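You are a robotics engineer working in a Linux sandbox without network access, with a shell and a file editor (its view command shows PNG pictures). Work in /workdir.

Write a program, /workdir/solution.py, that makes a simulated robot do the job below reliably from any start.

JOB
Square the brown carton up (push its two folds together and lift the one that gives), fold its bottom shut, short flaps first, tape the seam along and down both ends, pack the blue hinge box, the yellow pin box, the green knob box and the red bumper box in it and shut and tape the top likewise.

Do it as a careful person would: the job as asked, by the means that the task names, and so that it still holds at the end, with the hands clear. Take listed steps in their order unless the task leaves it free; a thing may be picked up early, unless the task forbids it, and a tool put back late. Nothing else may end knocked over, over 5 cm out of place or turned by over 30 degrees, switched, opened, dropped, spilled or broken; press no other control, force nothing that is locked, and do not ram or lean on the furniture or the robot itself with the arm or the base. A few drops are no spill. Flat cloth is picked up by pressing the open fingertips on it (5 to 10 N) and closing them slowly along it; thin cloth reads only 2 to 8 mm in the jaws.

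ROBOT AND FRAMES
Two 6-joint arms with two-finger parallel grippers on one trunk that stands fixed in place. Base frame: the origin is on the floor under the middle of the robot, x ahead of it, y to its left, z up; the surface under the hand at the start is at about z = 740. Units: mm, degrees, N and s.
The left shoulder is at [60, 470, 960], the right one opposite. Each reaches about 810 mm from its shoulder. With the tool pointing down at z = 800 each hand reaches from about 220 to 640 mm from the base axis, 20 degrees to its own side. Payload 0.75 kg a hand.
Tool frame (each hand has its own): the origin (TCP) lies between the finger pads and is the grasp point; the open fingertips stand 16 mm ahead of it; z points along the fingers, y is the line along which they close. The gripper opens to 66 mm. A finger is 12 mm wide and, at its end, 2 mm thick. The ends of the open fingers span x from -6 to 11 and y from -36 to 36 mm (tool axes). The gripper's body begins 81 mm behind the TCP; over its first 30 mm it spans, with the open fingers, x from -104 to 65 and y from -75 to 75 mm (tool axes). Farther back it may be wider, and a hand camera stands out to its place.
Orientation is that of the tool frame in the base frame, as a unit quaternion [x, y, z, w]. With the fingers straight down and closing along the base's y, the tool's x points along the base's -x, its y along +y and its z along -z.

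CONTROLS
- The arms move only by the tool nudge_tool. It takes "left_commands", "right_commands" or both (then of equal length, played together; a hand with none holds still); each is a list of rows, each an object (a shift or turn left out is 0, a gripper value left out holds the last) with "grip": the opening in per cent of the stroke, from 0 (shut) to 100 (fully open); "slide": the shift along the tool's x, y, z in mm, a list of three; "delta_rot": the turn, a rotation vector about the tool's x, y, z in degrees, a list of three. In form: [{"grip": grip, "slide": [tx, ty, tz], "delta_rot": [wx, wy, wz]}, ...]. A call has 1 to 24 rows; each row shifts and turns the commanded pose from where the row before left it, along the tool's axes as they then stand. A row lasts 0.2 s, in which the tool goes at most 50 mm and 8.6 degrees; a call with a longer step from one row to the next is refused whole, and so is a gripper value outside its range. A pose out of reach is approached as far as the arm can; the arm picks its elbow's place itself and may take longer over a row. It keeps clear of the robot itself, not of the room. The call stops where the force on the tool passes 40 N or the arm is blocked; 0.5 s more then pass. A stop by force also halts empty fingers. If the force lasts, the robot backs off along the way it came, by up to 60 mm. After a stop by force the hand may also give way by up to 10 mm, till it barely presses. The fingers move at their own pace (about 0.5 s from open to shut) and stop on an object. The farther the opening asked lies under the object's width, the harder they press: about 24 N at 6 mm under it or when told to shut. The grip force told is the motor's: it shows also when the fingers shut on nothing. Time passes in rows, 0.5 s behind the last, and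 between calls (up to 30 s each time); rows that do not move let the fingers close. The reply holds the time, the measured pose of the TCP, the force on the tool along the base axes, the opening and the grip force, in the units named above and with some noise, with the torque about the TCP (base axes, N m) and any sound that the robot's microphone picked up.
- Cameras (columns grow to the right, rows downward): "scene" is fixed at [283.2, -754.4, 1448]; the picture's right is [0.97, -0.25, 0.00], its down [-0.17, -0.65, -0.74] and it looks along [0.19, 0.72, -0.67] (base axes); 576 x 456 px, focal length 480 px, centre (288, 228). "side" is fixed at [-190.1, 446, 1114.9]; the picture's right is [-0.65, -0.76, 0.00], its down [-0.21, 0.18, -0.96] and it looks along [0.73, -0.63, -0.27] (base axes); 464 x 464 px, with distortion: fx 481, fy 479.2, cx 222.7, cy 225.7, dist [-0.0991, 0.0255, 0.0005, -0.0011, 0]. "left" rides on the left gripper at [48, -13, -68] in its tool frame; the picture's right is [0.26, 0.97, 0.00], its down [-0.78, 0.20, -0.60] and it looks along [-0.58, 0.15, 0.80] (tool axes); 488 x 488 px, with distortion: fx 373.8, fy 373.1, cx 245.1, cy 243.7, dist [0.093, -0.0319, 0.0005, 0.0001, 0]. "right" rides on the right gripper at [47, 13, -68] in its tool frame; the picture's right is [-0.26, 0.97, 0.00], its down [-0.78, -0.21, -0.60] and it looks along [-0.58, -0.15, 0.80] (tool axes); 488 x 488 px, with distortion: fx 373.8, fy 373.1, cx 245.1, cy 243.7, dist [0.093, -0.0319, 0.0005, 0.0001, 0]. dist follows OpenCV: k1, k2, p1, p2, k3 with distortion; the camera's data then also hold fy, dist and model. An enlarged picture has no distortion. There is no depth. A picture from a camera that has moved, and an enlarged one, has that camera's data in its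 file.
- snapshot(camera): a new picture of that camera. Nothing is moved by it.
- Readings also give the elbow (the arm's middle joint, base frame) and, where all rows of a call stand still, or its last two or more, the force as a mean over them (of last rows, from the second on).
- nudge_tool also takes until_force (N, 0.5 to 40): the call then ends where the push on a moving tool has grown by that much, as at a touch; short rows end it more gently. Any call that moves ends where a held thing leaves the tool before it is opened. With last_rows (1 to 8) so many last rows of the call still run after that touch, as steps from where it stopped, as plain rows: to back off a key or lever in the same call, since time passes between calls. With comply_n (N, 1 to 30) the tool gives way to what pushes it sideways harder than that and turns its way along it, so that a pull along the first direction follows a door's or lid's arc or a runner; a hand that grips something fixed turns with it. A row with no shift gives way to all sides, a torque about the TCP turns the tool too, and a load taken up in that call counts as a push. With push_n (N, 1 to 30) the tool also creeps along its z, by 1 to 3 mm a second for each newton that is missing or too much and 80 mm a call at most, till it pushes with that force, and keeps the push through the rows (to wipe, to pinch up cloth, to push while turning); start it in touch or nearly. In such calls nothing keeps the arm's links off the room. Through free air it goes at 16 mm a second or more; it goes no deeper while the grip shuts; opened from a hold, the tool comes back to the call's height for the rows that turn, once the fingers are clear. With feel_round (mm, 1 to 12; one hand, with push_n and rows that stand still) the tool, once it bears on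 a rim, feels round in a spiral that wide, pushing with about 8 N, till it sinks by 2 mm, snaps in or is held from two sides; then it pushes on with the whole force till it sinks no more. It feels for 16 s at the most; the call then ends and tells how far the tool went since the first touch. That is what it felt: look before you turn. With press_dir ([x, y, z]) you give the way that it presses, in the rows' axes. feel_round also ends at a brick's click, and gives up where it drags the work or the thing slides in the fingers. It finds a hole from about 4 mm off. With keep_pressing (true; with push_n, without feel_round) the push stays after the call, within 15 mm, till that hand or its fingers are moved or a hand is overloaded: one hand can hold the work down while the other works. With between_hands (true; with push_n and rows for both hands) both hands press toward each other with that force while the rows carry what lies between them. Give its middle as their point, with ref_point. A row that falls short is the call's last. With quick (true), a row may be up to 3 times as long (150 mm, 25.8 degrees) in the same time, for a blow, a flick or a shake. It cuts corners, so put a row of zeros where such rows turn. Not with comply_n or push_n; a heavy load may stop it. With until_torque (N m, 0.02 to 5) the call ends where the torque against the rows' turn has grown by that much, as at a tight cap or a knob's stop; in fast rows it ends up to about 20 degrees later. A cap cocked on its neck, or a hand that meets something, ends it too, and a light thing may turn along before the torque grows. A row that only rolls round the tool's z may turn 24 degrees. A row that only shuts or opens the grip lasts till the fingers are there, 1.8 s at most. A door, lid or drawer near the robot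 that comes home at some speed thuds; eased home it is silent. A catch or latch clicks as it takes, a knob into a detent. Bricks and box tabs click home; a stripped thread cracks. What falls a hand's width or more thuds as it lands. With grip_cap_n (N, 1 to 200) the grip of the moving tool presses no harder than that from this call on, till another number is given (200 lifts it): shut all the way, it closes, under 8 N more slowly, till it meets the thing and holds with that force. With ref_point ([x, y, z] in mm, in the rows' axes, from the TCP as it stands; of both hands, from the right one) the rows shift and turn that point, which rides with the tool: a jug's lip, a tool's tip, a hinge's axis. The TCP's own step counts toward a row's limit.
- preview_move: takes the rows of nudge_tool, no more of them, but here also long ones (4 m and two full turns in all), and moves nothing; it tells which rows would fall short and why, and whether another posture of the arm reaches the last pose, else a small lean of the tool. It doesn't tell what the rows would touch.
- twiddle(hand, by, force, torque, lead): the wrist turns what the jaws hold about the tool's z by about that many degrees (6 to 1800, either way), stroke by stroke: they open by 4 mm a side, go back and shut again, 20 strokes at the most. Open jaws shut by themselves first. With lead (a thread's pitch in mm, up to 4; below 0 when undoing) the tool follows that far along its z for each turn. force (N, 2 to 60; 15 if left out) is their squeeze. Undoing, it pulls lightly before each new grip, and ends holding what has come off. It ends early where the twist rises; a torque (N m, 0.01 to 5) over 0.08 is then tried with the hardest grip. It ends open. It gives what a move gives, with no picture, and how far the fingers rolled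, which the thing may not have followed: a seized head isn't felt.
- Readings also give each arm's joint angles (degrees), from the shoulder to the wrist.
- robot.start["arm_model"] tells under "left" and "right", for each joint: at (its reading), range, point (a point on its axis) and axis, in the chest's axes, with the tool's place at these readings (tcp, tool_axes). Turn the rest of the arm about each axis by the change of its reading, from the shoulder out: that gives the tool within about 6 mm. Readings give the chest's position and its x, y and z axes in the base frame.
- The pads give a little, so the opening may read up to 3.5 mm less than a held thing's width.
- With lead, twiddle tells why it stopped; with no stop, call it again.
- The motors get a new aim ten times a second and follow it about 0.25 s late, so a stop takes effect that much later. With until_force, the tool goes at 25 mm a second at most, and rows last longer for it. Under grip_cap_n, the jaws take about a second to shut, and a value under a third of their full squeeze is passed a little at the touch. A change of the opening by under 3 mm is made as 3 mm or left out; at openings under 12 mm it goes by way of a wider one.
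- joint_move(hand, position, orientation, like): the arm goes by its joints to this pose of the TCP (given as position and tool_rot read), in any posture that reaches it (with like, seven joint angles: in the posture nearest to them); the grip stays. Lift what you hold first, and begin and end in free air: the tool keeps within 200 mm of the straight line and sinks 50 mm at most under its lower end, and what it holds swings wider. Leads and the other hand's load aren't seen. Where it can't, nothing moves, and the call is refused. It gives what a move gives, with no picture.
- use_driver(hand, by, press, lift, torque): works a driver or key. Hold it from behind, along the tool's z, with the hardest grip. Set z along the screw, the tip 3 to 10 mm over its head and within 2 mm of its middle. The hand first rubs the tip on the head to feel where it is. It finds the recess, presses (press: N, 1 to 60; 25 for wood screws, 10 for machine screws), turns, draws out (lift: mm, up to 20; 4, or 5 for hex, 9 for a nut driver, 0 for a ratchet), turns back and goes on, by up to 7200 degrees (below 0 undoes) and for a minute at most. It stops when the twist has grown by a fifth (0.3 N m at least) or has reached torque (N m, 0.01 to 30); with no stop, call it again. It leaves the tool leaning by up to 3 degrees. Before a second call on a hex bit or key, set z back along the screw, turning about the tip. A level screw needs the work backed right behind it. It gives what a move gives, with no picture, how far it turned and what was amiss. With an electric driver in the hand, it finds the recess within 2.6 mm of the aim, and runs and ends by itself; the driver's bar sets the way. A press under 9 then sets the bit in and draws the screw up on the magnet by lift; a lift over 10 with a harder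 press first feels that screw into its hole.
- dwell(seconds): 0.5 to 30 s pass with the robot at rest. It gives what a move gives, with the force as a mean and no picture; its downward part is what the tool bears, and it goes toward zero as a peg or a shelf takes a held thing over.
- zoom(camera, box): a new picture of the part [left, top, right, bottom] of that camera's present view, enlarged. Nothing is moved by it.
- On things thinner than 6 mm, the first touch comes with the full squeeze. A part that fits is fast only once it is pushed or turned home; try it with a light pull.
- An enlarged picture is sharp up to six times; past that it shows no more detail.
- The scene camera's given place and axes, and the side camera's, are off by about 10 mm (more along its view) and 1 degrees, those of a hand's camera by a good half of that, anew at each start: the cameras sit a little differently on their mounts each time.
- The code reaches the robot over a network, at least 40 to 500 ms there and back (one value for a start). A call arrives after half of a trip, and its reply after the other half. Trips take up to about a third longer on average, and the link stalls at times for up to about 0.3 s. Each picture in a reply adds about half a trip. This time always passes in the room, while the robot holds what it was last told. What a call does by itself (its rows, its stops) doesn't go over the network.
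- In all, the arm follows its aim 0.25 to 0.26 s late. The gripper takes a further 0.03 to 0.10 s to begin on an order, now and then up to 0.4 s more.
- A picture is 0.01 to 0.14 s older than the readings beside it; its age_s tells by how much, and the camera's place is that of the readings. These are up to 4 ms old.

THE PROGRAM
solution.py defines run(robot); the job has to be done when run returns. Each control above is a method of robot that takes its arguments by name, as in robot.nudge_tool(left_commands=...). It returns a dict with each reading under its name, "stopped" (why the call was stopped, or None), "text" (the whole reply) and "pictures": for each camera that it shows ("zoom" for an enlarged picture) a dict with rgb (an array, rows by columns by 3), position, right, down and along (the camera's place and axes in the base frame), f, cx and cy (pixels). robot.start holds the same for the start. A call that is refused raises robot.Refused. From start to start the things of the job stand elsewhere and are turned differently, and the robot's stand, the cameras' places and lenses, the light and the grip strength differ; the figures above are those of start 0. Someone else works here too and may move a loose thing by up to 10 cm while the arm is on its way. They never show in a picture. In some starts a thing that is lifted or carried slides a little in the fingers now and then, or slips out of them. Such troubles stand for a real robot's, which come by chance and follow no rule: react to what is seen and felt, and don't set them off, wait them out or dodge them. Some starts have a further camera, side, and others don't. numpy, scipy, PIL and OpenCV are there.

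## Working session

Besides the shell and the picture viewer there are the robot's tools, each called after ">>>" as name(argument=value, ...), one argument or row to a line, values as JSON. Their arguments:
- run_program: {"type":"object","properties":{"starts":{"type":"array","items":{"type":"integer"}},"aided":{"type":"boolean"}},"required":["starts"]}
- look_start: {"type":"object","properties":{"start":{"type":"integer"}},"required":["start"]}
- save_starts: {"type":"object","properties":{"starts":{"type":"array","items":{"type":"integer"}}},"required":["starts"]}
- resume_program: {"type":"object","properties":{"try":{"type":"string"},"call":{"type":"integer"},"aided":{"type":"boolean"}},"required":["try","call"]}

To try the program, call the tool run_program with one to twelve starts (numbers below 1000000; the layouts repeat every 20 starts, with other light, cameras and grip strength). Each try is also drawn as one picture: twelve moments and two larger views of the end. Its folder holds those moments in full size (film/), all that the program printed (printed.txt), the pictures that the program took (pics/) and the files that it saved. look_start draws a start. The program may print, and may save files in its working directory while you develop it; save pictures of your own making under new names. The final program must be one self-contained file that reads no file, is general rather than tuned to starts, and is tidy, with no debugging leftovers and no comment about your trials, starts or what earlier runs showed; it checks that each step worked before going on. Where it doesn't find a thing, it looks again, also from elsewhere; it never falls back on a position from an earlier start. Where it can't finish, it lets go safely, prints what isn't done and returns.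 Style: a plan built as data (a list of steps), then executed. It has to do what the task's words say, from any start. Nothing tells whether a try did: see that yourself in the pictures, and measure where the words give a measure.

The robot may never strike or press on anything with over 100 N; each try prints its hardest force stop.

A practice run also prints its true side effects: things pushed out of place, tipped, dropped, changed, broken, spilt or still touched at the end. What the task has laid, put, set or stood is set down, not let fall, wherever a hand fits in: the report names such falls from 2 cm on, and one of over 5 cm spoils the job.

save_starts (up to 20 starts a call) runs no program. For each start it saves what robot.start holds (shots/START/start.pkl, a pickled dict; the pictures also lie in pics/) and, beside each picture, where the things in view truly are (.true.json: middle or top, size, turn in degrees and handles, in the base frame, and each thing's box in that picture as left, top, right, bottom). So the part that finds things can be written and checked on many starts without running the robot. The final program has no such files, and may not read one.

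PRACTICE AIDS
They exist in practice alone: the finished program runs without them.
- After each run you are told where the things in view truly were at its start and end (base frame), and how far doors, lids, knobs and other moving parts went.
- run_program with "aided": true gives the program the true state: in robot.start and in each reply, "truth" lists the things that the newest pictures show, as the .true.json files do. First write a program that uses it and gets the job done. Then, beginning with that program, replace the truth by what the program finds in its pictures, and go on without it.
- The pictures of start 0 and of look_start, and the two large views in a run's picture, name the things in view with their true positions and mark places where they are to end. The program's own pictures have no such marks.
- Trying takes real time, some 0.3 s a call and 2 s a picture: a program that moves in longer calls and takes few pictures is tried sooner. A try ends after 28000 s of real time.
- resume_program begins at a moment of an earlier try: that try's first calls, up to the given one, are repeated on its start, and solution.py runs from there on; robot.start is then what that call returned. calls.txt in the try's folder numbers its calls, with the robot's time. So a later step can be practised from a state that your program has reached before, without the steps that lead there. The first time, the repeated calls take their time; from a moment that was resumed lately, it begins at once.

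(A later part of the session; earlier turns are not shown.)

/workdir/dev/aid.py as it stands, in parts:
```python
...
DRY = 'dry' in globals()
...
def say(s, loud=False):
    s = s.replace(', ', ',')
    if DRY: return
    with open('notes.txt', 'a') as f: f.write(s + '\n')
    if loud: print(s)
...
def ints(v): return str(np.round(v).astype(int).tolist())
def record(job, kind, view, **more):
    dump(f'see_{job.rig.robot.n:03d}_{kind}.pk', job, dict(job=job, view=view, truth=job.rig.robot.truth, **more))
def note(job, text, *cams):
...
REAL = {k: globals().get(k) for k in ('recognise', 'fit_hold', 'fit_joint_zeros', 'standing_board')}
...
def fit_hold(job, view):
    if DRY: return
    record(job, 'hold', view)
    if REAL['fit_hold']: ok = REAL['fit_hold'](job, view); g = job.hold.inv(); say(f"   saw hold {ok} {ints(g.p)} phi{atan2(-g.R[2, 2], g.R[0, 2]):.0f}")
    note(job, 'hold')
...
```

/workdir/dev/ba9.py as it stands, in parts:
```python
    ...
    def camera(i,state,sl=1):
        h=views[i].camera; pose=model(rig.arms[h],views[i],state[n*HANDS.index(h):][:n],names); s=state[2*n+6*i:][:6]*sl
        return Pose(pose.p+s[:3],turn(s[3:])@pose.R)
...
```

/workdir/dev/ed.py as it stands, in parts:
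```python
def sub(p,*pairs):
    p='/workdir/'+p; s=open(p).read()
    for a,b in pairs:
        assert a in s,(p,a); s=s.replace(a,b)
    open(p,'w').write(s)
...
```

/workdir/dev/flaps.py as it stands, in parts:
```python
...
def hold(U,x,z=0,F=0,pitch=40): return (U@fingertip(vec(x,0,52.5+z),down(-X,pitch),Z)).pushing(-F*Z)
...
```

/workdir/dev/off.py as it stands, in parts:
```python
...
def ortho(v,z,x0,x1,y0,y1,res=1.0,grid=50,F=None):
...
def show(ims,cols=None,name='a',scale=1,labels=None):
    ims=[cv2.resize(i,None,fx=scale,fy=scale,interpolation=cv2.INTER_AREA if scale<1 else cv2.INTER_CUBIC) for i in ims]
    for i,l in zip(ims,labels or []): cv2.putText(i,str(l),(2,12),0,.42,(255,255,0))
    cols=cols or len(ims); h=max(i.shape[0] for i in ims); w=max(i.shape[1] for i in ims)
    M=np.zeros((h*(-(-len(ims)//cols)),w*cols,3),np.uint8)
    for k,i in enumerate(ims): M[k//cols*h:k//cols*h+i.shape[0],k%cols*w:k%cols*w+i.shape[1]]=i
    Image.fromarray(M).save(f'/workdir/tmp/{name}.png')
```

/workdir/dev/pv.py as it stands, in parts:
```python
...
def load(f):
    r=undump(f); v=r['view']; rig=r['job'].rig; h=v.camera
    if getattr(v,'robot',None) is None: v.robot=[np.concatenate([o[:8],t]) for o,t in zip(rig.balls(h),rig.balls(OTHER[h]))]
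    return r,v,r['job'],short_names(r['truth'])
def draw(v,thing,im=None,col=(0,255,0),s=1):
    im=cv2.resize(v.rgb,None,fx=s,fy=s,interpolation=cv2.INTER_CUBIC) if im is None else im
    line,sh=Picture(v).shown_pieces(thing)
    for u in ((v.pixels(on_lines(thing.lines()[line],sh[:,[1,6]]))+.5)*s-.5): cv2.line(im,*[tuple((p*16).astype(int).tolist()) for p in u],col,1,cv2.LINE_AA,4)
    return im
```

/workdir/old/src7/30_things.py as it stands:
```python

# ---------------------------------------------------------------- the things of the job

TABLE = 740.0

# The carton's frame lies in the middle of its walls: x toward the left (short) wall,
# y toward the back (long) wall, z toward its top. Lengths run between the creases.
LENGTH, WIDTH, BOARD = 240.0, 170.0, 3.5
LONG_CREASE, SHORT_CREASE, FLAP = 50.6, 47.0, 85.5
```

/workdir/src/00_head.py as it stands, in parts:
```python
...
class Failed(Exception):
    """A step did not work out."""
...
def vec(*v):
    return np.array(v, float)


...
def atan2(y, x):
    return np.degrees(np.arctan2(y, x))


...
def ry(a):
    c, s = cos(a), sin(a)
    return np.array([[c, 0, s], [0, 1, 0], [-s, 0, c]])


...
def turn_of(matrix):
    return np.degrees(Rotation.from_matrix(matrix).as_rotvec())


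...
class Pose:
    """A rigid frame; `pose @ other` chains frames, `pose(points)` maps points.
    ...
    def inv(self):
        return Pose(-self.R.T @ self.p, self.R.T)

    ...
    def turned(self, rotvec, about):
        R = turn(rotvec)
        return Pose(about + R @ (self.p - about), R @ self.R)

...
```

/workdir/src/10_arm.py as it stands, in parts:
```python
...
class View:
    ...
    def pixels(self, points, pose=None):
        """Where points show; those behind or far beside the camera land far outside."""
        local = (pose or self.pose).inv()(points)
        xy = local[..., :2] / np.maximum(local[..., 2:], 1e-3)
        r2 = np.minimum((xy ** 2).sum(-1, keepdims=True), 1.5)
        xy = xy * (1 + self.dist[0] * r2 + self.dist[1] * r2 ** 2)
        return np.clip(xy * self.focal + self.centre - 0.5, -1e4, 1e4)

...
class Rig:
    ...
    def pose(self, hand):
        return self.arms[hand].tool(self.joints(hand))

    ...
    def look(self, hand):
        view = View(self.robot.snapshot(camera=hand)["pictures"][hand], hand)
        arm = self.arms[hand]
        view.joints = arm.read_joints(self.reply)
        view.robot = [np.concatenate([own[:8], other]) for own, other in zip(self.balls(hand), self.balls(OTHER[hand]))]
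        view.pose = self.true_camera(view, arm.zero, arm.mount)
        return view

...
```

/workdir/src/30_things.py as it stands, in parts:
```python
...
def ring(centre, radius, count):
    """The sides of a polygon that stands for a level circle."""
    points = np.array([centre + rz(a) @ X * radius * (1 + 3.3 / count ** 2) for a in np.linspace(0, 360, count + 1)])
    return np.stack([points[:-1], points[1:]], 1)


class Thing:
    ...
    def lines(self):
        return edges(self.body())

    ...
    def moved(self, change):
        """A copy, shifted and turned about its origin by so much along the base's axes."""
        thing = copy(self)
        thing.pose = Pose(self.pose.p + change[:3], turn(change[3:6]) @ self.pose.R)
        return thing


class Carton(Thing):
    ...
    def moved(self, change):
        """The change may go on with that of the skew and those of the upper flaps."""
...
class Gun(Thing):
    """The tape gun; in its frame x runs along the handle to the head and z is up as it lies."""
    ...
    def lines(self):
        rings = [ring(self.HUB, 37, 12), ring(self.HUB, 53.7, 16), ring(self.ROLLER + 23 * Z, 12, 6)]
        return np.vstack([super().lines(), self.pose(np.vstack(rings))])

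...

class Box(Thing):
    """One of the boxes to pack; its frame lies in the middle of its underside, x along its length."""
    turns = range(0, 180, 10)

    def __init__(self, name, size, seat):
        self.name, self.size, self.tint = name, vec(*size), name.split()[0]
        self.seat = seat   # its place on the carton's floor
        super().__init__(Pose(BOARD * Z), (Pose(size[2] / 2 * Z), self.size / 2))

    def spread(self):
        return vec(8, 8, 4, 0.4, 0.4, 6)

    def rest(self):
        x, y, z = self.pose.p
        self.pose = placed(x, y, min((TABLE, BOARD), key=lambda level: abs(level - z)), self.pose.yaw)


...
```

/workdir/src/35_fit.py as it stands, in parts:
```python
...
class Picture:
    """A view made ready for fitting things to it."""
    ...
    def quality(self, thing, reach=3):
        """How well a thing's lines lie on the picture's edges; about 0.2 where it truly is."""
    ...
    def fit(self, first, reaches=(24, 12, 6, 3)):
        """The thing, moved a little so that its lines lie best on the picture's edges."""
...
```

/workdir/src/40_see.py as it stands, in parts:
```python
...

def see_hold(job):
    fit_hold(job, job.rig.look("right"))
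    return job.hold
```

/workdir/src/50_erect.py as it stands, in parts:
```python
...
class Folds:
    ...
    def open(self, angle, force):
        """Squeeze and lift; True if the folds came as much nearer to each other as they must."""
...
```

```bash
cd /workdir; cat dev/aid.py dev/b.sh dev/pv.py dev/dry.py; cat src/20_calib.py
```

```text
# ---- development overlay
import os, pickle, time, sys
np.set_printoptions(precision=1, suppress=True, linewidth=200)
DRY = 'dry' in globals()
class Counting:
    def __init__(s, robot, n=0):
        s._r = robot; s.n = n; s.start = robot.start; s.Refused = robot.Refused; s.truth = robot.start.get('truth'); s.known = {}
    def __getattr__(s, name):
        f = getattr(s._r, name)
        def g(**kw):
            s.n += 1; r = f(**kw)
            if r.get('truth'): s.truth = r['truth']
            if r.get('stopped'): say(f'   #{s.n} STOPPED: {r["stopped"]}', True)
            for k in r:
                if 'sound' in k or 'heard' in k: say(f'   #{s.n} {k} {r[k]}')
            odd = [l for l in r.get('text', '').splitlines() if not l.startswith(('clock', 'left', 'right', 'chest', 'heard', 'truth', 'stops so far')) and name in ('nudge_tool', 'joint_move')]
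            if odd and not r.get('stopped'): say(f'   #{s.n} text: {str(odd)[:300]}')
            return r
        return g
def say(s, loud=False):
    s = s.replace(', ', ',')
    if DRY: return
    with open('notes.txt', 'a') as f: f.write(s + '\n')
    if loud: print(s)
class _P(pickle.Pickler):
    def persistent_id(s, o):
        if isinstance(o, type) and globals().get(o.__name__) is o and o.__name__ != 'Rotation': return 'c:' + o.__name__
        if isinstance(o, Counting): return 'robot'
        if isinstance(o, np.ndarray) and o.dtype == np.uint8 and o.ndim == 3: return b'png' + cv2.imencode('.png', o)[1].tobytes()
def dump(name, job, obj):
    if DRY: return
    with open(name, 'wb') as f: pickle.dump(job.rig.robot.n, f); _P(f, 4).dump(obj)
def undump(path, robot=None):
    with open(path, 'rb') as f:
        n = pickle.load(f); c = Counting(robot, n) if robot else None
        class U(pickle.Unpickler):
            def persistent_load(s, i):
                if isinstance(i, bytes): return cv2.imdecode(np.frombuffer(i[3:], np.uint8), 1)
                return c if i == 'robot' else globals()[i[2:]]
        return U(f).load()
def short_names(truth): return {t['name'].replace('brown carton ', '').replace('brown ', ''): t for t in truth or []}
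def things(job): return short_names(job.rig.robot.truth)
def true_carton(T, guess):
    th = 90.
    for n in ('left wall', 'right wall'):
        if n in T: th = T[n]['now']
    if 'back wall' in T: th = 180 - T['back wall']['now']
    d = vec(-cos(th), sin(th), 0); n = vec(sin(th), cos(th), 0)
    W = {'front': -85 * d - Y * 1.75, 'back': 85 * d + Y * 1.75, 'left': 120 * X + 1.75 * n, 'right': -120 * X - 1.75 * n}
    A = []; B = []
    for k, w in W.items():
        t = T.get('carton' if k == 'front' else k + ' wall')
        if t: A.append(w); B.append(t['centre'])
        for e, s in (('top', 1), ('bottom', -1)):
            t = T.get(f'{k} {e} flap')
            if t: A.append(w + Z * s * (50.6 if k in ('front', 'back') else 47)); B.append(t['pivot'])
    if len(A) < 3: return None
    A = np.array(A); B = np.array(B); R = Rotation.align_vectors(B - B.mean(0), A - A.mean(0))[0].as_matrix()
    K = Pose(B.mean(0) - R @ A.mean(0), R)
    top = guess is not None and np.mean(guess.lower) > 45
    names = ('left', 'back', 'right', 'front') if top else ('left', 'front', 'right', 'back')
    upper = [T.get(f"{k} {'top' if top else 'bottom'} flap", {}).get('now', guess.upper[i] if guess else 0) for i, k in enumerate(names)]
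    return Carton(K if top else K @ Pose(R=rx(180)), th - 90 if top else 90 - th, upper, 90. if top else 0.)
def level(P):
    if abs(P.R[2, 2]) > .7: return placed(*P.p, P.yaw)
    return placed(*P.p, P.yaw, -90)
def true_hold(job, T, twisted=False):
    t = T.get('red tape gun')
    if t is None: return None
    P = job.rig.pose('right').inv(); c = P(t['centre']); d = c - P(t['handles'][0])
    w = -unit(np.cross(d, Y)); u = turn(-w * atan2(17, 93.4)) @ unit(d); H = Pose(c, np.column_stack([u, np.cross(w, u), w]))
    v = H.R[:, 1]
    return H if twisted else H.turned(np.degrees(np.cross(v, np.sign(v[1]) * Y)), np.zeros(3))
def true_flat(t): return placed(*t['centre'][:2], t['foot_top_z'][0], t['yaw'])
def force(rig, h):
    arm = rig.arms[h]; q = arm.read_joints(rig.reply); aim = arm.joints(rig.sent[h], rig.aim[h])
    if aim is None: return np.zeros(3)
    J = np.column_stack([arm.give(q + arm.zero, e) for e in np.eye(3)]); d = aim - q - arm.sag(q + arm.zero) - arm.FRICTION * rig.trend[h]
    w = 1 / (arm.FRICTION + 0.1); return np.linalg.lstsq(J * w[:, None], d * w, rcond=None)[0]
def ints(v): return str(np.round(v).astype(int).tolist())
def record(job, kind, view, **more):
    dump(f'see_{job.rig.robot.n:03d}_{kind}.pk', job, dict(job=job, view=view, truth=job.rig.robot.truth, **more))
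def note(job, text, *cams):
    rig = job.rig
    if DRY: return
    T = things(job); s = f'#{rig.robot.n} {text}'
    for h in HANDS:
        if norm(rig.joints(h) - rig.PARKED[h]) > 9: s += f" {h[0].upper()}e{ints(rig.pose(h).p - rig.aimed(h).p)} f{ints(force(rig, h))} w{rig.width(h):.0f}"
    c = true_carton(T, job.carton)
    if c:
        s += f" | d{ints(job.carton.pose.R.T @ (c.pose.p - job.carton.pose.p))} r{ints(turn_of(job.carton.pose.R.T @ c.pose.R))} k{c.skew:.0f} u{ints(c.upper)}"
    if job.hold is not None and true_hold(job, T) and c:
        H = true_hold(job, T, True); g = true_hold(job, T).inv(); G = rig.pose('right') @ H; u = c.pose.R.T @ G.R[:, 0]
        s += f" | hold{ints(g.p)} phi{atan2(-g.R[2, 2], g.R[0, 2]):.0f} tw{np.degrees(np.arcsin(H.inv().R[0, 1])):.0f} roller{ints(c.pose.inv()(G(Gun.ROLLER)) - Carton.LID * Z)} lean{atan2(-u[0], -u[2]):.0f}"
    for n, b in job.boxes.items():
        if n not in rig.blocks and n in T and c and text in ('set down', 'out'): s += f" {n[0]}{ints(c.pose.inv()(T[n]['centre']))}t{T[n]['tilt']}"
    say(s)
    if PICTURES:
        for h in cams: record(job, 'note' + h[0], rig.look(h), text=text)
def show_state(job):
    T = things(job); c = true_carton(T, job.carton)
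    return f"{ints(c.pose.p)} yaw{c.pose.yaw:.0f} k{c.skew:.0f} u{ints(c.upper)}" if c else ''
REAL = {k: globals().get(k) for k in ('recognise', 'fit_hold', 'fit_joint_zeros', 'standing_board')}
JOB = []
def true_pose(job, thing):
    T = things(job)
    if thing.name == 'carton':
        c = true_carton(T, thing); return c and c.pose
    t = T.get('red tape gun' if thing.name == 'tape gun' else thing.name)
    return t and true_flat(t) + 29 * Z * (thing.name == 'tape gun')
def recognise(picture, thing, around=None):
    job = JOB[0]
    if DRY:
        if around is not None: thing.pose = level(true_pose(job, thing) or placed(470, -560, 769, 5))
        return True
    record(job, thing.name.split()[0], picture.view, thing=thing, around=around); before = thing.pose; t = time.time()
    ok = REAL['recognise'](picture, thing, around); P = true_pose(job, thing)
    if not ok and around is not None: return ok
    s = f'#{job.rig.robot.n} saw {thing.name.split()[0]} {ok} q{picture.quality(picture.polish(thing)):.2f} at{ints(thing.pose.p)} {thing.pose.yaw:.0f}'
    if around is None: s += f' moved{ints((thing.pose.p - before.p)[:2])} {wrap(thing.pose.yaw - before.yaw):.0f}'
    if P: s += f' err{ints(thing.pose.p - P.p)} {wrap(thing.pose.yaw - P.yaw, 180):.1f}'
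    if P and thing.name == 'carton': c = true_carton(things(job), thing); s += f' k{thing.skew:.0f}/{c.skew:.0f} u{ints(thing.upper)}/{ints(c.upper)}'
    say(s); return ok
def fit_hold(job, view):
    if DRY: return
    record(job, 'hold', view)
    if REAL['fit_hold']: ok = REAL['fit_hold'](job, view); g = job.hold.inv(); say(f"   saw hold {ok} {ints(g.p)} phi{atan2(-g.R[2, 2], g.R[0, 2]):.0f}")
    note(job, 'hold')
def fit_joint_zeros(rig, views, pairs):
    if DRY: return {'a': 999}
    n = REAL['fit_joint_zeros'](rig, views, pairs); dump('survey.pk', JOB[0], dict(job=JOB[0], views=views, pairs=pairs))
    say(f"   calibrated {n} {rig.arms['left'].zero} {rig.arms['right'].zero}"); return n
def standing_board(spots):
    if DRY: return Thing(Pose((615, -230, 740), ry(18)), cuboid((0, -240, -5), (120, 240, 285)))
    b = REAL['standing_board'](spots); c = corners(b.solids()) if b.parts else np.zeros((1, 3)); say(f'   board {ints(c.min(0))} {ints(c.max(0))}'); return b
def run(robot):
    first = 0
    if RESUME:
        job, first = undump(f'/workdir/runs/{RESUME}.ck', robot); job.rig.robot.truth = job.rig.reply.get('truth')
        if DRY: dry.rig = job.rig
    else: job = Job(Counting(robot))
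    JOB[:] = [job]
    if 'gun' in job.rig.blocks: job.rig.blocks['tape gun'] = job.rig.blocks.pop('gun')
    for n, b in job.boxes.items(): b.tint = n.split()[0]
    for i, (what, step, *arguments) in enumerate(PLAN):
        if i < first: continue
        if i >= LAST: break
        say(f'== {i} {what}'); t = time.time()
        try: step(job, *arguments)
        except (Failed, robot.Refused) as why:
            say(f'FAILED {i} {what} at #{job.rig.robot.n}: {why}', True); note(job, 'failed')
            if DRY: raise
            return
        if DRY: dry_tell(job, f'{i} {what}'); continue
        job.rig.wait(); dump(f'{i + 1:02d}.ck', job, (job, i + 1))
        say(f'-- {i + 1:02d}.ck call {job.rig.robot.n} {time.time() - t:.0f}s {show_state(job)}')
    print('ran to the end', job.rig.robot.n, show_state(job))
#!/bin/bash
# dev/b.sh "RESUME=..;LAST=..;TRUTH=.." [extra files]  -> solution.py (dev build)
cd /workdir; S="$1"; shift
{ cat src/*.py dev/aid.py "$@"; echo "RESUME=None; LAST=99; PICTURES=True; TRUTH=('things','carton','gun','box','hold')"; echo "$S"; } > solution.py
python3 -m pyflakes solution.py 2>/dev/null | grep -v "redefinition\|imported but" | head; python3 -c "compile(open('solution.py').read(),'s','exec')"
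exec(open('/workdir/dev/off.py').read())
def draw_solids(v,solids,im=None,col=(0,255,0),s=2,hide=None):
    im=cv2.resize(v.rgb,None,fx=s,fy=s,interpolation=cv2.INTER_CUBIC) if im is None else im
    P=[]
    for pose,half in solids:
        for ax in range(3):
            for a,b in product((-1,1),repeat=2):
                e=np.roll([0,a,b],ax)*half; d=np.eye(3)[ax]*half[ax]
                P.append(pose(np.linspace(e-d,e+d,2+int(half[ax]/2.5))))
    P=np.vstack(P); P=P[~behind(v.pose.p,P,solids if hide is None else hide)]
    for u in (v.pixels(P)+.5)*s-.5:
        if 0<=u[0]<im.shape[1]-1 and 0<=u[1]<im.shape[0]-1: im[int(round(u[1])),int(round(u[0]))]=col
    return im
def load(f):
    r=undump(f); v=r['view']; rig=r['job'].rig; h=v.camera
    if getattr(v,'robot',None) is None: v.robot=[np.concatenate([o[:8],t]) for o,t in zip(rig.balls(h),rig.balls(OTHER[h]))]
    return r,v,r['job'],short_names(r['truth'])
def draw(v,thing,im=None,col=(0,255,0),s=1):
    im=cv2.resize(v.rgb,None,fx=s,fy=s,interpolation=cv2.INTER_CUBIC) if im is None else im
    line,sh=Picture(v).shown_pieces(thing)
    for u in ((v.pixels(on_lines(thing.lines()[line],sh[:,[1,6]]))+.5)*s-.5): cv2.line(im,*[tuple((p*16).astype(int).tolist()) for p in u],col,1,cv2.LINE_AA,4)
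    return im
"""kinematics-only run: python3 dev/dry.py START ['RESUME=..'] """
import sys,os
dry=None
exec(open('/workdir/dev/off.py').read())
n=int(sys.argv[1]); exec(' '.join(sys.argv[2:]))
import json
class Dry:
    Refused=ZeroDivisionError
    def __init__(s):
        s.start=pickle.load(open(f'/workdir/shots/{n}/start.pkl','rb')); s.rig=None
        s.start['truth']=[t for f in glob.glob(f'/workdir/shots/{n}/pics/*.true.json') for t in json.load(open(f))['things']]
    def snapshot(s,camera): return s.start
    def any(s,**kw):
        r=dict(s.rig.reply); r['stopped']=None; r['text']=''
        for h in HANDS:
            a=s.rig.arms[h]; q=s.rig.aim[h]
            if kw.get('hand')==h: q=np.delete(kw['like'],2)*a.mirror
            P=a.tool(q); r[h+'_position']=P.p; r[h+'_tool_rot']=Rotation.from_matrix(P.R).as_quat()
            r[h+'_joint angles']=np.insert(q*a.mirror,2,0)
            for row in kw.get(h+'_commands',[]):
                if 'grip' in row:
                    w=row['grip']*0.66; was=r[h+'_gripper_width']
                    r[h+'_gripper_width']=w if w or not(was==50 or was in(63,66) and kw.get('grip_cap_n')==14) else 22 if was==50 else 47
        return r
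    def __getattr__(s,n): return s.any
dry=Dry(); _init=Rig.__init__
def init(s,r): _init(s,r); dry.rig=s
Rig.__init__=init
match_views=lambda views:[]
M={}; _cmd=Rig.command
def _c(s,h,q,f):
    m=M.setdefault(h,[99,99,99,'',0]); m[0]=min(m[0],s.arms[h].margin(q)); m[1]=min(m[1],abs(q[4])); m[4]+=1
    c=s.clearance(h,q,but=('carton','table'))[0]
    if c<m[2]: m[2]=c; m[3]=max(s.blocks,key=lambda k:k not in('carton','table') and s.clearance(h,q,but=('carton','table',k))[0]-c+1e-6*(k=='stand'))
    return _cmd(s,h,q,f)
Rig.command=_c
T0=[time.time()]
def dry_tell(job,tag):
    print(f'{tag[:34]:34}',*[f'{h[0]}: n{m[4]} m{m[0]:.0f} s{m[1]:.0f} c{m[2]:.0f} {m[3][:5] if m[2]<25 else ""};' for h,m in M.items()],f'{time.time()-T0[0]:.0f}s'); M.clear(); T0[0]=time.time()
run(dry)

# ---------------------------------------------------------------- calibration

# Postures that show the bench from many sides, in an order that is free to swing through.
SURVEY = {
    "left": [(-80, 38, 34, 60, 118, 49), (-39, 40, 30, -30, 71, -100), (-72, 8, 95, 34, 43, -144),
             (-80, -21, 134, 50, 73, -8), (1, 34, 70, -52, 100, 43), (1, -8, 125, -64, 71, 17)],
    "right": [(-9, -6, 95, 59, 81, 73), (-20, 8, 106, 42, 90, -64), (71, -19, 136, -56, 80, -8),
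              (65, 40, 59, -58, 103, -53), (53, 48, 30, -18, 109, 76), (62, -9, 105, -29, 33, 148)],
}

# Outline of an open finger as its hand camera sees it, in the tool frame: (from, to, samples).
FINGER_OUTLINE = [((-18.0, 37.4, -27.7), (-3.4, 33.3, 11.8), 14),
                  ((0.8, 32.8, 16.4), (5.8, 32.8, 16.4), 5),
                  ((8.8, 35.9, 13.5), (15.1, 49.9, -18.2), 14)]


def sample(image, pixels):
    return map_coordinates(image, [pixels[..., 1], pixels[..., 0]], order=1, mode="nearest")


def fit_mount(arm, views):
    """How the camera sits on the hand, from where its open fingers show."""
    view = views[0]
    brightest = np.sort([v.rgb[..., 0] for v in views], axis=0)[-2:].mean(0)
    image = np.log(cv2.GaussianBlur(brightest, (0, 0), 0.8) + 25)
    flips = [vec(1, s, 1) for s in (1, -1)]
    points = np.vstack([np.linspace(a, b, n) * f for f in flips for a, b, n in FINGER_OUTLINE])
    along = np.vstack([[unit(np.subtract(b, a)) * f * f[1]] * n for f in flips for a, b, n in FINGER_OUTLINE])
    six = np.zeros(6)

    def shown(six, points):
        return view.pixels(points, small_pose(six) @ arm.given_camera)

    for reach in (70, 45, 25, 12, 6, 3):
        here = shown(six, points)
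        outward = unit(shown(six, points + 0.1 * along) - here)[:, ::-1] * (1, -1)
        offsets = np.arange(-reach, reach + 0.1, 0.25)
        profile = sample(image, here[:, None] + offsets[:, None] * outward[:, None])
        rise = np.exp(profile[:, 6:]) - np.exp(profile[:, :-6]) if reach < 4 else profile[:, 6:] - profile[:, :-6]
        edge = here + offsets[3:-3][rise.argmax(1), None] * outward
        good = view.inside(edge) & (rise.max(1) > 0.15)
        six = least_squares(
            lambda s: np.r_[((shown(s, points) - edge) * outward).sum(1)[good] / max(0.5, reach / 8),
                            s / (6, 6, 6, 0.7, 0.7, 0.7)], six, loss="soft_l1").x
    return six


def match_views(views):
    """Pairs of rays (view, ray, view, ray) that show the same spot."""
    sift = cv2.SIFT_create(1500, contrastThreshold=0.015)
    found = []
    for view in views:
        keys, marks = sift.detectAndCompute(cv2.cvtColor(view.rgb, cv2.COLOR_RGB2GRAY), None)
        found.append((view.local_rays([np.subtract(k.pt, 0.25) for k in keys]),
                      np.sqrt(marks / marks.sum(1, keepdims=True))))
    pairs = []
    for i, (rays_i, marks_i) in enumerate(found):
        for j, (rays_j, marks_j) in enumerate(found[:i]):
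            alike = marks_i @ marks_j.T
            best = np.argpartition(-alike, 1, axis=1)[:, :2]
            unlike = 1 - np.take_along_axis(alike, best, 1)
            good = (unlike[:, 0] < 0.58 * unlike[:, 1]) & (alike.argmax(0)[best[:, 0]] == np.arange(len(best)))
            a, b = rays_i[good], rays_j[best[good, 0]]
            moved = np.linalg.norm(a - b, axis=1) > 0.02
            a, b = a[moved], b[moved]
            if len(a) < 12:
                continue
            _, fits = cv2.findEssentialMat(a[:, :2] / a[:, 2:], b[:, :2] / b[:, 2:], np.eye(3),
                                           cv2.RANSAC, 0.999, 1 / 374)
            if fits is not None and fits.sum() >= 10:
                pairs += [(i, p, j, q) for p, q, ok in zip(a, b, fits[:, 0]) if ok]
    return pairs


def matched_spots(views, pairs):
    """Where the matched rays meet, of those that do so well and at a wide angle."""
    spots = []
    for i, a, j, b in pairs:
        a, b, base = views[i].pose.R @ a, views[j].pose.R @ b, views[j].pose.p - views[i].pose.p
        (along_a, along_b), miss, *_ = np.linalg.lstsq(np.c_[a, -b], base, rcond=None)
        if a @ b < cos(8) and min(along_a, along_b) > 100 and miss < 4:
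            spots.append(views[i].pose.p + along_a * a)
    return np.reshape(spots, (-1, 3))


def fit_joint_zeros(rig, views, pairs):
    """Find the joints' zeros and the cameras' mounts that make all views agree.

    Returns for each hand how many matched spots bear the result out.
    """
    if not pairs:
        return dict.fromkeys(HANDS, 0)
    first, rays_a, second, rays_b = (np.array(column) for column in zip(*pairs))
    count = len(views)
    prior = np.concatenate([np.r_[np.zeros(6), fit_mount(rig.arms[h], [v for v in views if v.camera == h])]
                            for h in HANDS] + [np.zeros(6 * count)])
    spread = np.r_[[1, 1, 1, 3, 3, 5, 0.8, 0.8, 0.8, 0.3, 0.3, 0.3] * 2, [0.5, 0.5, 0.5, 0.1, 0.1, 0.1] * count]
    state = prior.copy()

    def camera(i, state):
        own = state[12 * HANDS.index(views[i].camera):][:12]
        pose, slack = rig.true_camera(views[i], own[:6], small_pose(own[6:])), state[24 + 6 * i:][:6]
        return Pose(pose.p + slack[:3], turn(slack[3:]) @ pose.R)

    for scale in (30, 20, 10, 10, 5, 3, 2, 1, 1, 0.7, 0.5, 0.5):
        poses = [camera(i, state) for i in range(count)]
        chain = np.zeros((count, 6, len(state)))
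        for i, pose in enumerate(poses):
            chain[i, :, 24 + 6 * i:30 + 6 * i] = np.eye(6)
            for k in 12 * HANDS.index(views[i].camera) + np.arange(12):
                other = camera(i, state + 0.01 * (np.arange(len(state)) == k))
                chain[i, :, k] = np.r_[other.p - pose.p, turn_of(other.R @ pose.R.T)] / 0.01
        places, turns = np.array([p.p for p in poses]), np.array([p.R for p in poses])
        a, b = np.einsum("nij,nj->ni", turns[first], rays_a), np.einsum("nij,nj->ni", turns[second], rays_b)
        base, normal = places[second] - places[first], np.cross(a, b)
        by_a, by_b = np.cross(a, np.cross(b, base)), np.cross(b, np.cross(base, a))
        pixel = np.sqrt((by_a ** 2 + by_b ** 2).sum(1)) / views[0].focal[0]
        miss = (base * normal).sum(1) / pixel
        across = normal - unit(base) * (normal * unit(base)).sum(1, keepdims=True)
        slope = (np.einsum("ni,nik->nk", np.c_[-across, np.radians(by_a)], chain[first])
                 + np.einsum("ni,nik->nk", np.c_[across, np.radians(by_b)], chain[second]))
        weight = 1 / (1 + (miss / scale) ** 2) / scale
        slope *= (weight / pixel)[:, None]
        state -= np.linalg.solve(slope.T @ slope + np.diag(spread ** -2),
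                                 slope.T @ (miss * weight) + (state - prior) / spread ** 2)
    for k, hand in enumerate(HANDS):
        rig.arms[hand].zero = state[12 * k:12 * k + 6]
        rig.arms[hand].mount = small_pose(state[12 * k + 6:12 * k + 12])
    for i, view in enumerate(views):
        view.pose = camera(i, state)
    owners = np.array([v.camera for v in views])[np.r_[first, second]][np.tile(np.abs(miss) < 1, 2)]
    return {h: int((owners == h).sum()) for h in HANDS}


def survey(rig):
    views = []
    for hand in HANDS:
        rig.swing(rig.PARKED)
        for posture in SURVEY[hand]:
            rig.swing({hand: vec(*posture)})
            rig.wait()
            views.append(rig.look(hand))
    rig.swing(rig.PARKED)
    return views
```

```bash
cd /workdir; cat dev/off.py; ls runs/079_start5; cat runs/079_start5/notes.txt; cat > tmp/h1.py <<'EOF'
exec(open('/workdir/dev/pv.py').read())
ims=[]
for f in sorted(glob.glob('/workdir/runs/079_start5/see_*_hold.pk')):
    r,v,job,T=load(f)
    arm=job.rig.arms['right']
    tool=v.pose @ arm.camera.inv()
    g=Gun(tool @ Gun.GRASP.inv())
    im=cv2.resize(v.rgb,None,fx=1.5,fy=1.5,interpolation=cv2.INTER_CUBIC)
    for a,b in g.lines():
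        P=np.linspace(a,b,12)
        for u in (v.pixels(P)+.5)*1.5-.5:
            if 0<=u[0]<im.shape[1]-1 and 0<=u[1]<im.shape[0]-1: cv2.circle(im,(int(u[0]),int(u[1])),1,(0,255,0),-1)
    ims.append(im)
cv2.imwrite('/workdir/tmp/a.png',np.hstack(ims)[...,::-1])
EOF
python3 tmp/h1.py
```

```text
import glob,sys,os
for f in sorted(glob.glob('/workdir/src/*.py'))+['/workdir/dev/aid.py']: exec(compile(open(f).read(),f,'exec'))
RESUME=None; LAST=99; PICTURES=True; TRUTH=('things','carton','gun','box','hold')
from PIL import Image
def ortho(v,z,x0,x1,y0,y1,res=1.0,grid=50,F=None):
    xs=np.arange(x1,x0,-res); ys=np.arange(y1,y0,-res)
    P=np.stack([*np.meshgrid(xs,ys,indexing='ij'),np.full((len(xs),len(ys)),z)],-1)
    u=v.pixels(P if F is None else F(P)).astype(np.float32); im=cv2.remap(v.rgb,u[...,0],u[...,1],cv2.INTER_CUBIC)
    if grid:
        for x in range(-(-x0//grid)*grid,x1,grid):
            r=int((x1-x)/res); im[min(r,len(xs)-1),::3]=(0,255,255); cv2.putText(im,str(x),(0,r),0,.35,(255,255,255))
        for y in range(-(-y0//grid)*grid,y1,grid):
            c=int((y1-y)/res); im[::3,min(c,len(ys)-1)]=(0,255,255); cv2.putText(im,str(y),(c,10),0,.35,(255,255,255))
    return im
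def show(ims,cols=None,name='a',scale=1,labels=None):
    ims=[cv2.resize(i,None,fx=scale,fy=scale,interpolation=cv2.INTER_AREA if scale<1 else cv2.INTER_CUBIC) for i in ims]
    for i,l in zip(ims,labels or []): cv2.putText(i,str(l),(2,12),0,.42,(255,255,0))
    cols=cols or len(ims); h=max(i.shape[0] for i in ims); w=max(i.shape[1] for i in ims)
    M=np.zeros((h*(-(-len(ims)//cols)),w*cols,3),np.uint8)
    for k,i in enumerate(ims): M[k//cols*h:k//cols*h+i.shape[0],k%cols*w:k%cols*w+i.shape[1]]=i
    Image.fromarray(M).save(f'/workdir/tmp/{name}.png')
10.ck
calls.txt
film
film.png
notes.txt
pics
printed.txt
see_214_tape.pk
see_217_tape.pk
see_222_noter.pk
see_226_hold.pk
see_229_hold.pk
see_232_hold.pk
solution.py
== 9 take the tape gun
#214 saw tape True q0.29 at[471,-567,769] 0 moved[-4,-5] 0
#217 saw tape True q0.27 at[471,-568,769] 0 moved[0,-1] -0 err[-4,-6,0] 0.2
#221 at the gun Le[-1,0,1] f[1,-1,-20] w66 Re[0,0,-1] f[6,-4,-10] w50 | d[0,0,0] r[0,0,0] k2 u[90,90,90,90] | hold[-67,-21,21] phi45 tw0 roller[-467,94,-159] lean90
#226 hold Le[-1,0,1] f[1,-1,-19] w66 Re[0,-1,-1] f[-5,0,-1] w22 | d[0,0,0] r[0,0,0] k2 u[90,90,90,90] | hold[-47,-22,-1] phi45 tw-0 roller[-467,92,-159] lean90
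#229 hold Le[-1,0,1] f[0,0,-19] w66 Re[2,-1,-3] f[-3,0,8] w22 | d[0,0,0] r[0,0,0] k2 u[90,90,90,90] | hold[-39,-13,0] phi45 tw1 roller[-290,153,-165] lean-18
#232 hold Le[-1,0,1] f[0,0,-19] w66 Re[2,-5,2] f[-3,0,0] w22 | d[0,0,0] r[0,0,0] k2 u[90,90,90,90] | hold[-37,-15,8] phi46 tw-0 roller[-219,-8,-57] lean1
-- 10.ck call 233 73s [388,-192,876] yaw130 k2 u[90,90,90,90]
```

View /workdir/tmp/a.png

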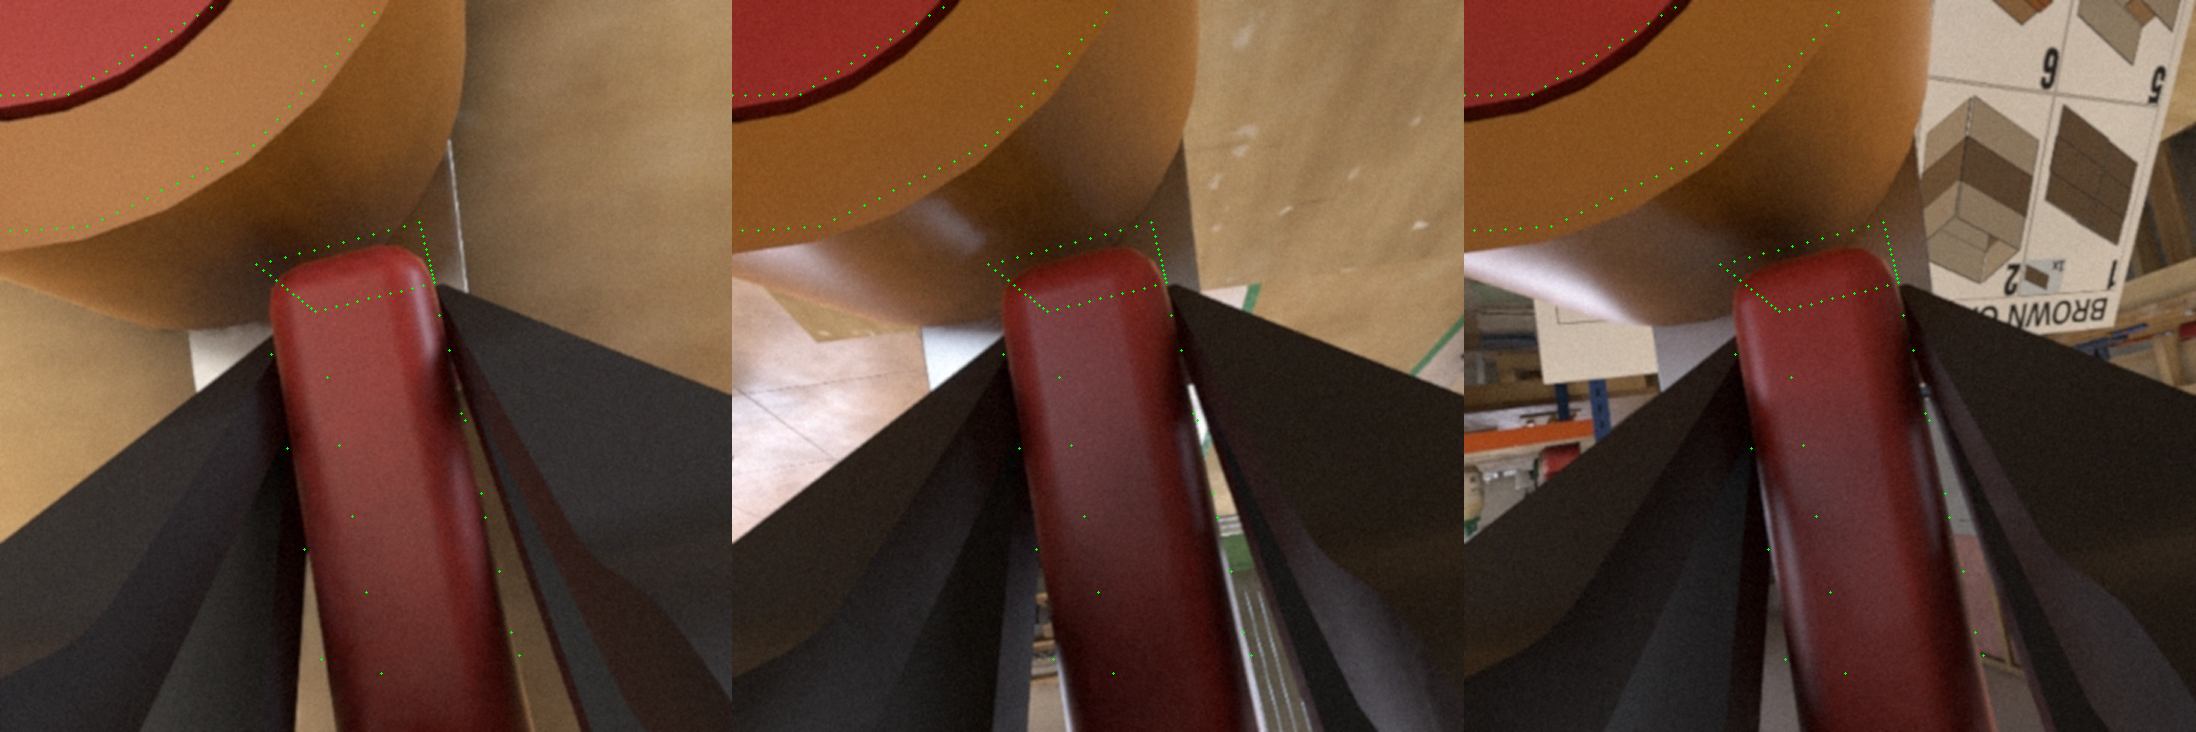

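```bash
cd /workdir; cat > tmp/h2.py <<'EOF'
exec(open('/workdir/dev/pv.py').read())
r,v,job,T=load('/workdir/runs/079_start5/see_226_hold.pk')
arm=job.rig.arms['right']
tool=v.pose @ arm.camera.inv()
print('perceived gun -> tool', (job.gun.pose.inv()@tool).p, turn_of((job.gun.pose.inv()@tool).R.T@Gun.GRASP.R))
v.pose=Gun.GRASP@arm.camera
print(v.pose.p)
ims=[]
for w in (22,10):
    ims.append(ortho(v,w,-85,25,-50,30,res=0.125,grid=10))
show(ims)
EOF
python3 tmp/h2.py; ls runs/072_start17 runs/072_start17/pics | head -40
```

```text
perceived gun -> tool [-39.8 -16.   -0.2] [0.2 0.1 0.2]
[-48.8 -26.2  78.1]
runs/072_start17:
a.ck
calls.txt
d.ck
e.ck
f.ck
film
film.png
g.ck
h1.pkl
h1.png
p.ck
pics
printed.txt
s.ck
s2.pkl
s2.png
s3.pkl
s3.png
solution.py
t.ck
w.ck

runs/072_start17/pics:
453_left.json
453_left.png
487_zoom.json
487_zoom.png
488_zoom.json
488_zoom.png
```

View /workdir/tmp/a.png

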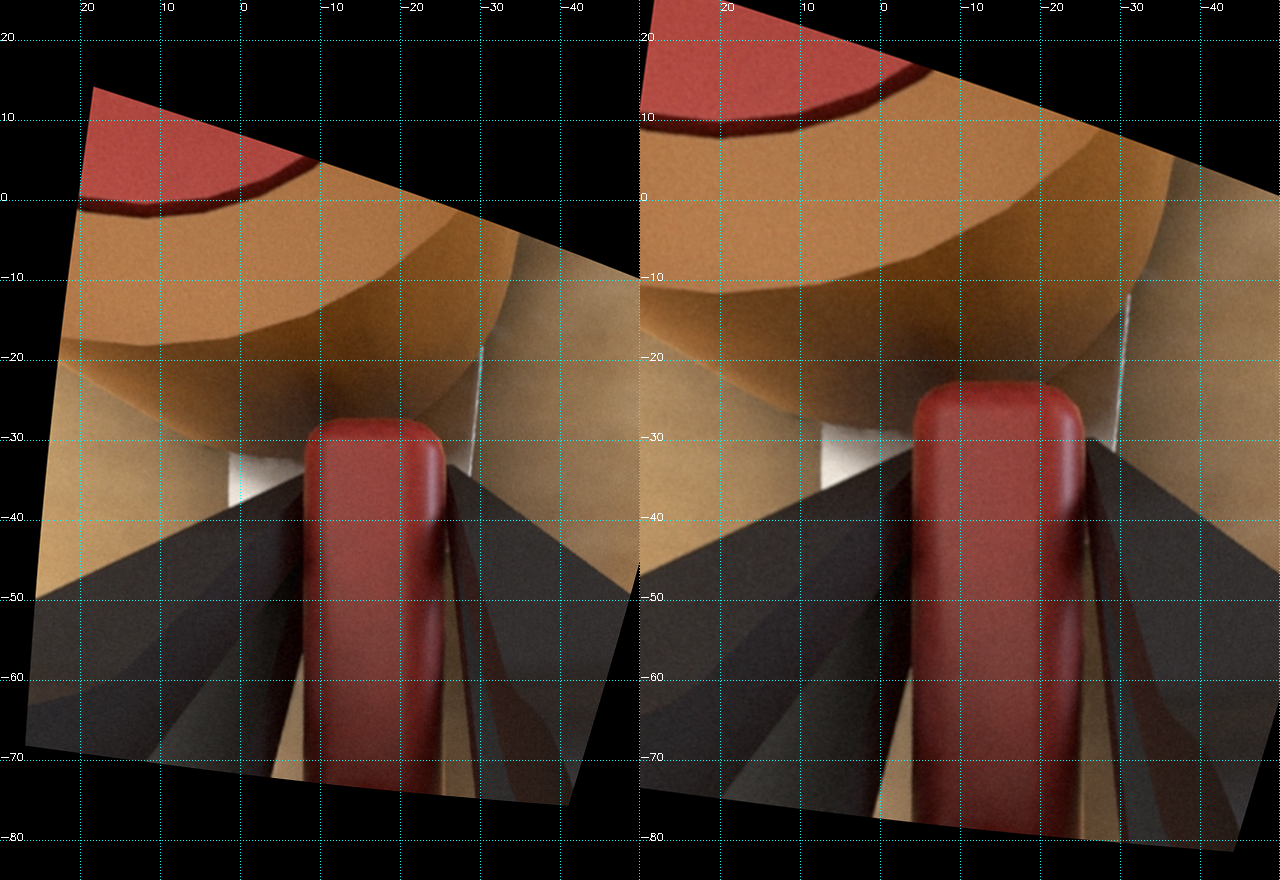

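```bash
cd /workdir; cat dev/ed.py; python3 - <<'EOF'
exec(open('/workdir/dev/ed.py').read())
sub('src/30_things.py','''class Box(Thing):''','''class Handle(Thing):
    """What the hand's camera sees of the gun that it holds; the frame has the gun's axes and lies at the grasp."""
    tint = "red"
    OUTLINE = np.vstack([ring(Gun.HUB, 37, 48)[20:31], ring(Gun.HUB - 2 * Z, 37, 48)[20:31],
                         ring(Gun.HUB - 2 * Z, 53.6, 48)[20:32], ring(Gun.HUB - 48 * Z, 53.6, 48)[[21, 22, 23, 29, 30, 31]],
                         [[(-21.7, -9, 10), (-21.7, -21, 10)], [(-27, -4, 10), (-80, -4, 10)],
                          [(-27, -25.3, 10), (-80, -25.3, 10)]]]) - Gun.GRASP.p

    def lines(self):
        return self.pose(self.OUTLINE)

    def spots(self):
        return self.pose([(x, 0, 10) for x in (-20, -10, 0, 10)])

    def spread(self):
        return vec(4, 0.5, 3, 0.5, 2, 2)


class Box(Thing):''')
sub('src/40_see.py','''def see_hold(job):
    fit_hold(job, job.rig.look("right"))
    return job.hold''','''def fit_hold(job, view):
    """Update how the gun lies in the fingers, leaving out its springy twist; True if it is seen there."""
    tool = Pose(R=Gun.GRASP.R)
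    view.pose, view.robot = tool @ job.rig.arms["right"].camera, (np.zeros((0, 3)), np.zeros(0))
    picture, was = Picture(view), Handle(tool @ job.hold @ Pose(Gun.GRASP.p))
    fits = [picture.fit(was.moved(vec(x, 0, z, 0, 0, 0)), (16, 8, 3)) for x in range(-15, 16, 5) for z in (-4, 0, 4)]
    best = picture.fit(max(fits, key=picture.quality), (5, 3))
    if picture.quality(best) < Handle.plain:
        return False
    job.hold = tool.inv() @ Pose(best.pose.p * (1, 0, 1), ry(turn_of(best.pose.R)[1])) @ Pose(-Gun.GRASP.p)
    return True


def see_hold(job):
    if not fit_hold(job, job.rig.look("right")):
        raise Failed("the tape gun has slipped")''')
EOF
cat > tmp/h3.py <<'EOF'
exec(open('/workdir/dev/pv.py').read())
ims=[]
Q=Picture.quality
def q2(s,t,reach=3):
    global LASTQ; LASTQ=(Q(s,t,reach),t); return LASTQ[0]
Picture.quality=q2
for f in sorted(glob.glob('/workdir/runs/079_start5/see_*_hold.pk')):
  for d in ([0,0,0,0,0,0],[8,0,3,0,3,0],[-9,0,-4,0,-4,0],[3,0,6,0,-6,0]):
    r,v,job,T=load(f); t=time.time()
    job.hold=(Gun.GRASP+vec(*d[:3])).turned(d[3:],Gun.GRASP.p).inv()
    ok=REAL['fit_hold'](job,v); g=job.hold.inv()
    print(ok,g.p,'%.1f'%atan2(-g.R[2,2],g.R[0,2]),'q%.2f'%LASTQ[0],turn_of(LASTQ[1].pose.R),'roller',job.hold(Gun.ROLLER),'%.1fs'%(time.time()-t))
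  ims.append(draw(v,LASTQ[1]))
show(ims)
EOF
python3 tmp/h3.py
```

```text
def sub(p,*pairs):
    p='/workdir/'+p; s=open(p).read()
    for a,b in pairs:
        assert a in s,(p,a); s=s.replace(a,b)
    open(p,'w').write(s)
def between(p,a,b,new):
    p='/workdir/'+p; s=open(p).read(); i=s.index(a); j=s.index(b,i) if b else len(s); open(p,'w').write(s[:i]+new+s[j:])Traceback (most recent call last):
  File "<stdin>", line 2, in <module>
  File "<string>", line 3, in sub
ValueError: too many values to unpack (expected 2)
Traceback (most recent call last):
  File "/workdir/tmp/h3.py", line 11, in <module>
    ok=REAL['fit_hold'](job,v); g=job.hold.inv()
TypeError: 'NoneType' object is not callable
```

```bash
cd /workdir; cat > dev/ed.py <<'EOF'
def sub(p,*pairs):
    if isinstance(pairs[0],str): pairs=list(zip(pairs[::2],pairs[1::2]))
    p='/workdir/'+p; s=open(p).read()
    for a,b in pairs:
        assert a in s,(p,a); s=s.replace(a,b)
    open(p,'w').write(s)
def between(p,a,b,new):
    p='/workdir/'+p; s=open(p).read(); i=s.index(a); j=s.index(b,i) if b else len(s); open(p,'w').write(s[:i]+new+s[j:])
EOF
python3 - <<'EOF'
exec(open('/workdir/dev/ed.py').read())
sub('src/30_things.py','''class Box(Thing):''','''class Handle(Thing):
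    """What the hand's camera sees of the gun that it holds; the frame has the gun's axes and lies at the grasp."""
    tint = "red"
    OUTLINE = np.vstack([ring(Gun.HUB, 37, 48)[20:31], ring(Gun.HUB - 2 * Z, 37, 48)[20:31],
                         ring(Gun.HUB - 2 * Z, 53.6, 48)[20:32], ring(Gun.HUB - 48 * Z, 53.6, 48)[[21, 22, 23, 29, 30, 31]],
                         [[(-21.7, -9, 10), (-21.7, -21, 10)], [(-27, -4, 10), (-80, -4, 10)],
                          [(-27, -25.3, 10), (-80, -25.3, 10)]]]) - Gun.GRASP.p

    def lines(self):
        return self.pose(self.OUTLINE)

    def spots(self):
        return self.pose([(x, 0, 10) for x in (-20, -10, 0, 10)])

    def spread(self):
        return vec(4, 0.5, 3, 0.5, 2, 2)


class Box(Thing):''')
sub('src/40_see.py','''def see_hold(job):
    fit_hold(job, job.rig.look("right"))
    return job.hold''','''def fit_hold(job, view):
    """Update how the gun lies in the fingers, leaving out its springy twist; True if it is seen there."""
    tool = Pose(R=Gun.GRASP.R)
    view.pose, view.robot = tool @ job.rig.arms["right"].camera, (np.zeros((0, 3)), np.zeros(0))
    picture, was = Picture(view), Handle(tool @ job.hold @ Pose(Gun.GRASP.p))
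    fits = [picture.fit(was.moved(vec(x, 0, z, 0, 0, 0)), (16, 8, 3)) for x in range(-15, 16, 5) for z in (-4, 0, 4)]
    best = picture.fit(max(fits, key=picture.quality), (5, 3))
    if picture.quality(best) < Handle.plain:
        return False
    job.hold = tool.inv() @ Pose(best.pose.p * (1, 0, 1), ry(turn_of(best.pose.R)[1])) @ Pose(-Gun.GRASP.p)
    return True


def see_hold(job):
    if not fit_hold(job, job.rig.look("right")):
        raise Failed("the tape gun has slipped")''')
sub('dev/aid.py','''    if DRY: return
    record(job, 'hold', view)
    if REAL['fit_hold']: ok = REAL['fit_hold'](job, view); g = job.hold.inv(); say(f"   saw hold {ok} {ints(g.p)} phi{atan2(-g.R[2, 2], g.R[0, 2]):.0f}")
    note(job, 'hold')''','''    if DRY: return True
    record(job, 'hold', view)
    ok = REAL['fit_hold'](job, view); g = job.hold.inv()
    note(job, f"hold {ok} {ints(g.p)} phi{atan2(-g.R[2, 2], g.R[0, 2]):.1f}"); return ok''')
EOF
python3 tmp/h3.py
```

```text
True [-41.  -15.   -0.7] 44.2 q0.26 [-0.2  0.8  0.6] roller [127.7  33.5 130.4] 0.5s
True [-41.  -15.   -0.8] 44.1 q0.26 [-0.2  0.9  0.6] roller [127.6  33.5 130.4] 0.6s
True [-40.9 -15.   -0.8] 44.1 q0.26 [-0.2  0.9  0.6] roller [127.5  33.5 130.4] 0.5s
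True [-41.  -15.   -0.7] 44.1 q0.26 [-0.3  0.9  0.6] roller [127.6  33.5 130.5] 0.6s
True [-40.9 -15.   -0.7] 45.1 q0.23 [-0.5 -0.1  0.7] roller [129.7  33.5 128.3] 0.5s
True [-40.9 -15.   -0.7] 45.1 q0.23 [-0.5 -0.1  0.6] roller [129.7  33.5 128.2] 0.5s
True [-40.9 -15.   -0.8] 45.1 q0.23 [-0.5 -0.1  0.6] roller [129.6  33.5 128.3] 0.5s
True [-40.9 -15.   -0.8] 45.1 q0.23 [-0.4 -0.1  0.6] roller [129.7  33.5 128.2] 0.6s
True [-40.8 -15.   -1. ] 45.0 q0.23 [-0.5 -0.   0.5] roller [129.6  33.5 128.1] 0.5s
True [-40.9 -15.   -1. ] 45.0 q0.23 [-0.5  0.   0.6] roller [129.5  33.5 128.4] 0.6s
True [-40.8 -15.   -1. ] 45.0 q0.23 [-0.4  0.   0.5] roller [129.6  33.5 128.2] 0.5s
True [-40.9 -15.   -1. ] 45.0 q0.23 [-0.5  0.   0.6] roller [129.5  33.5 128.3] 0.6s
```

```bash
cd /workdir; dev/b.sh "RESUME='079_start5/10';LAST=18"
```

```text
(no output)
```

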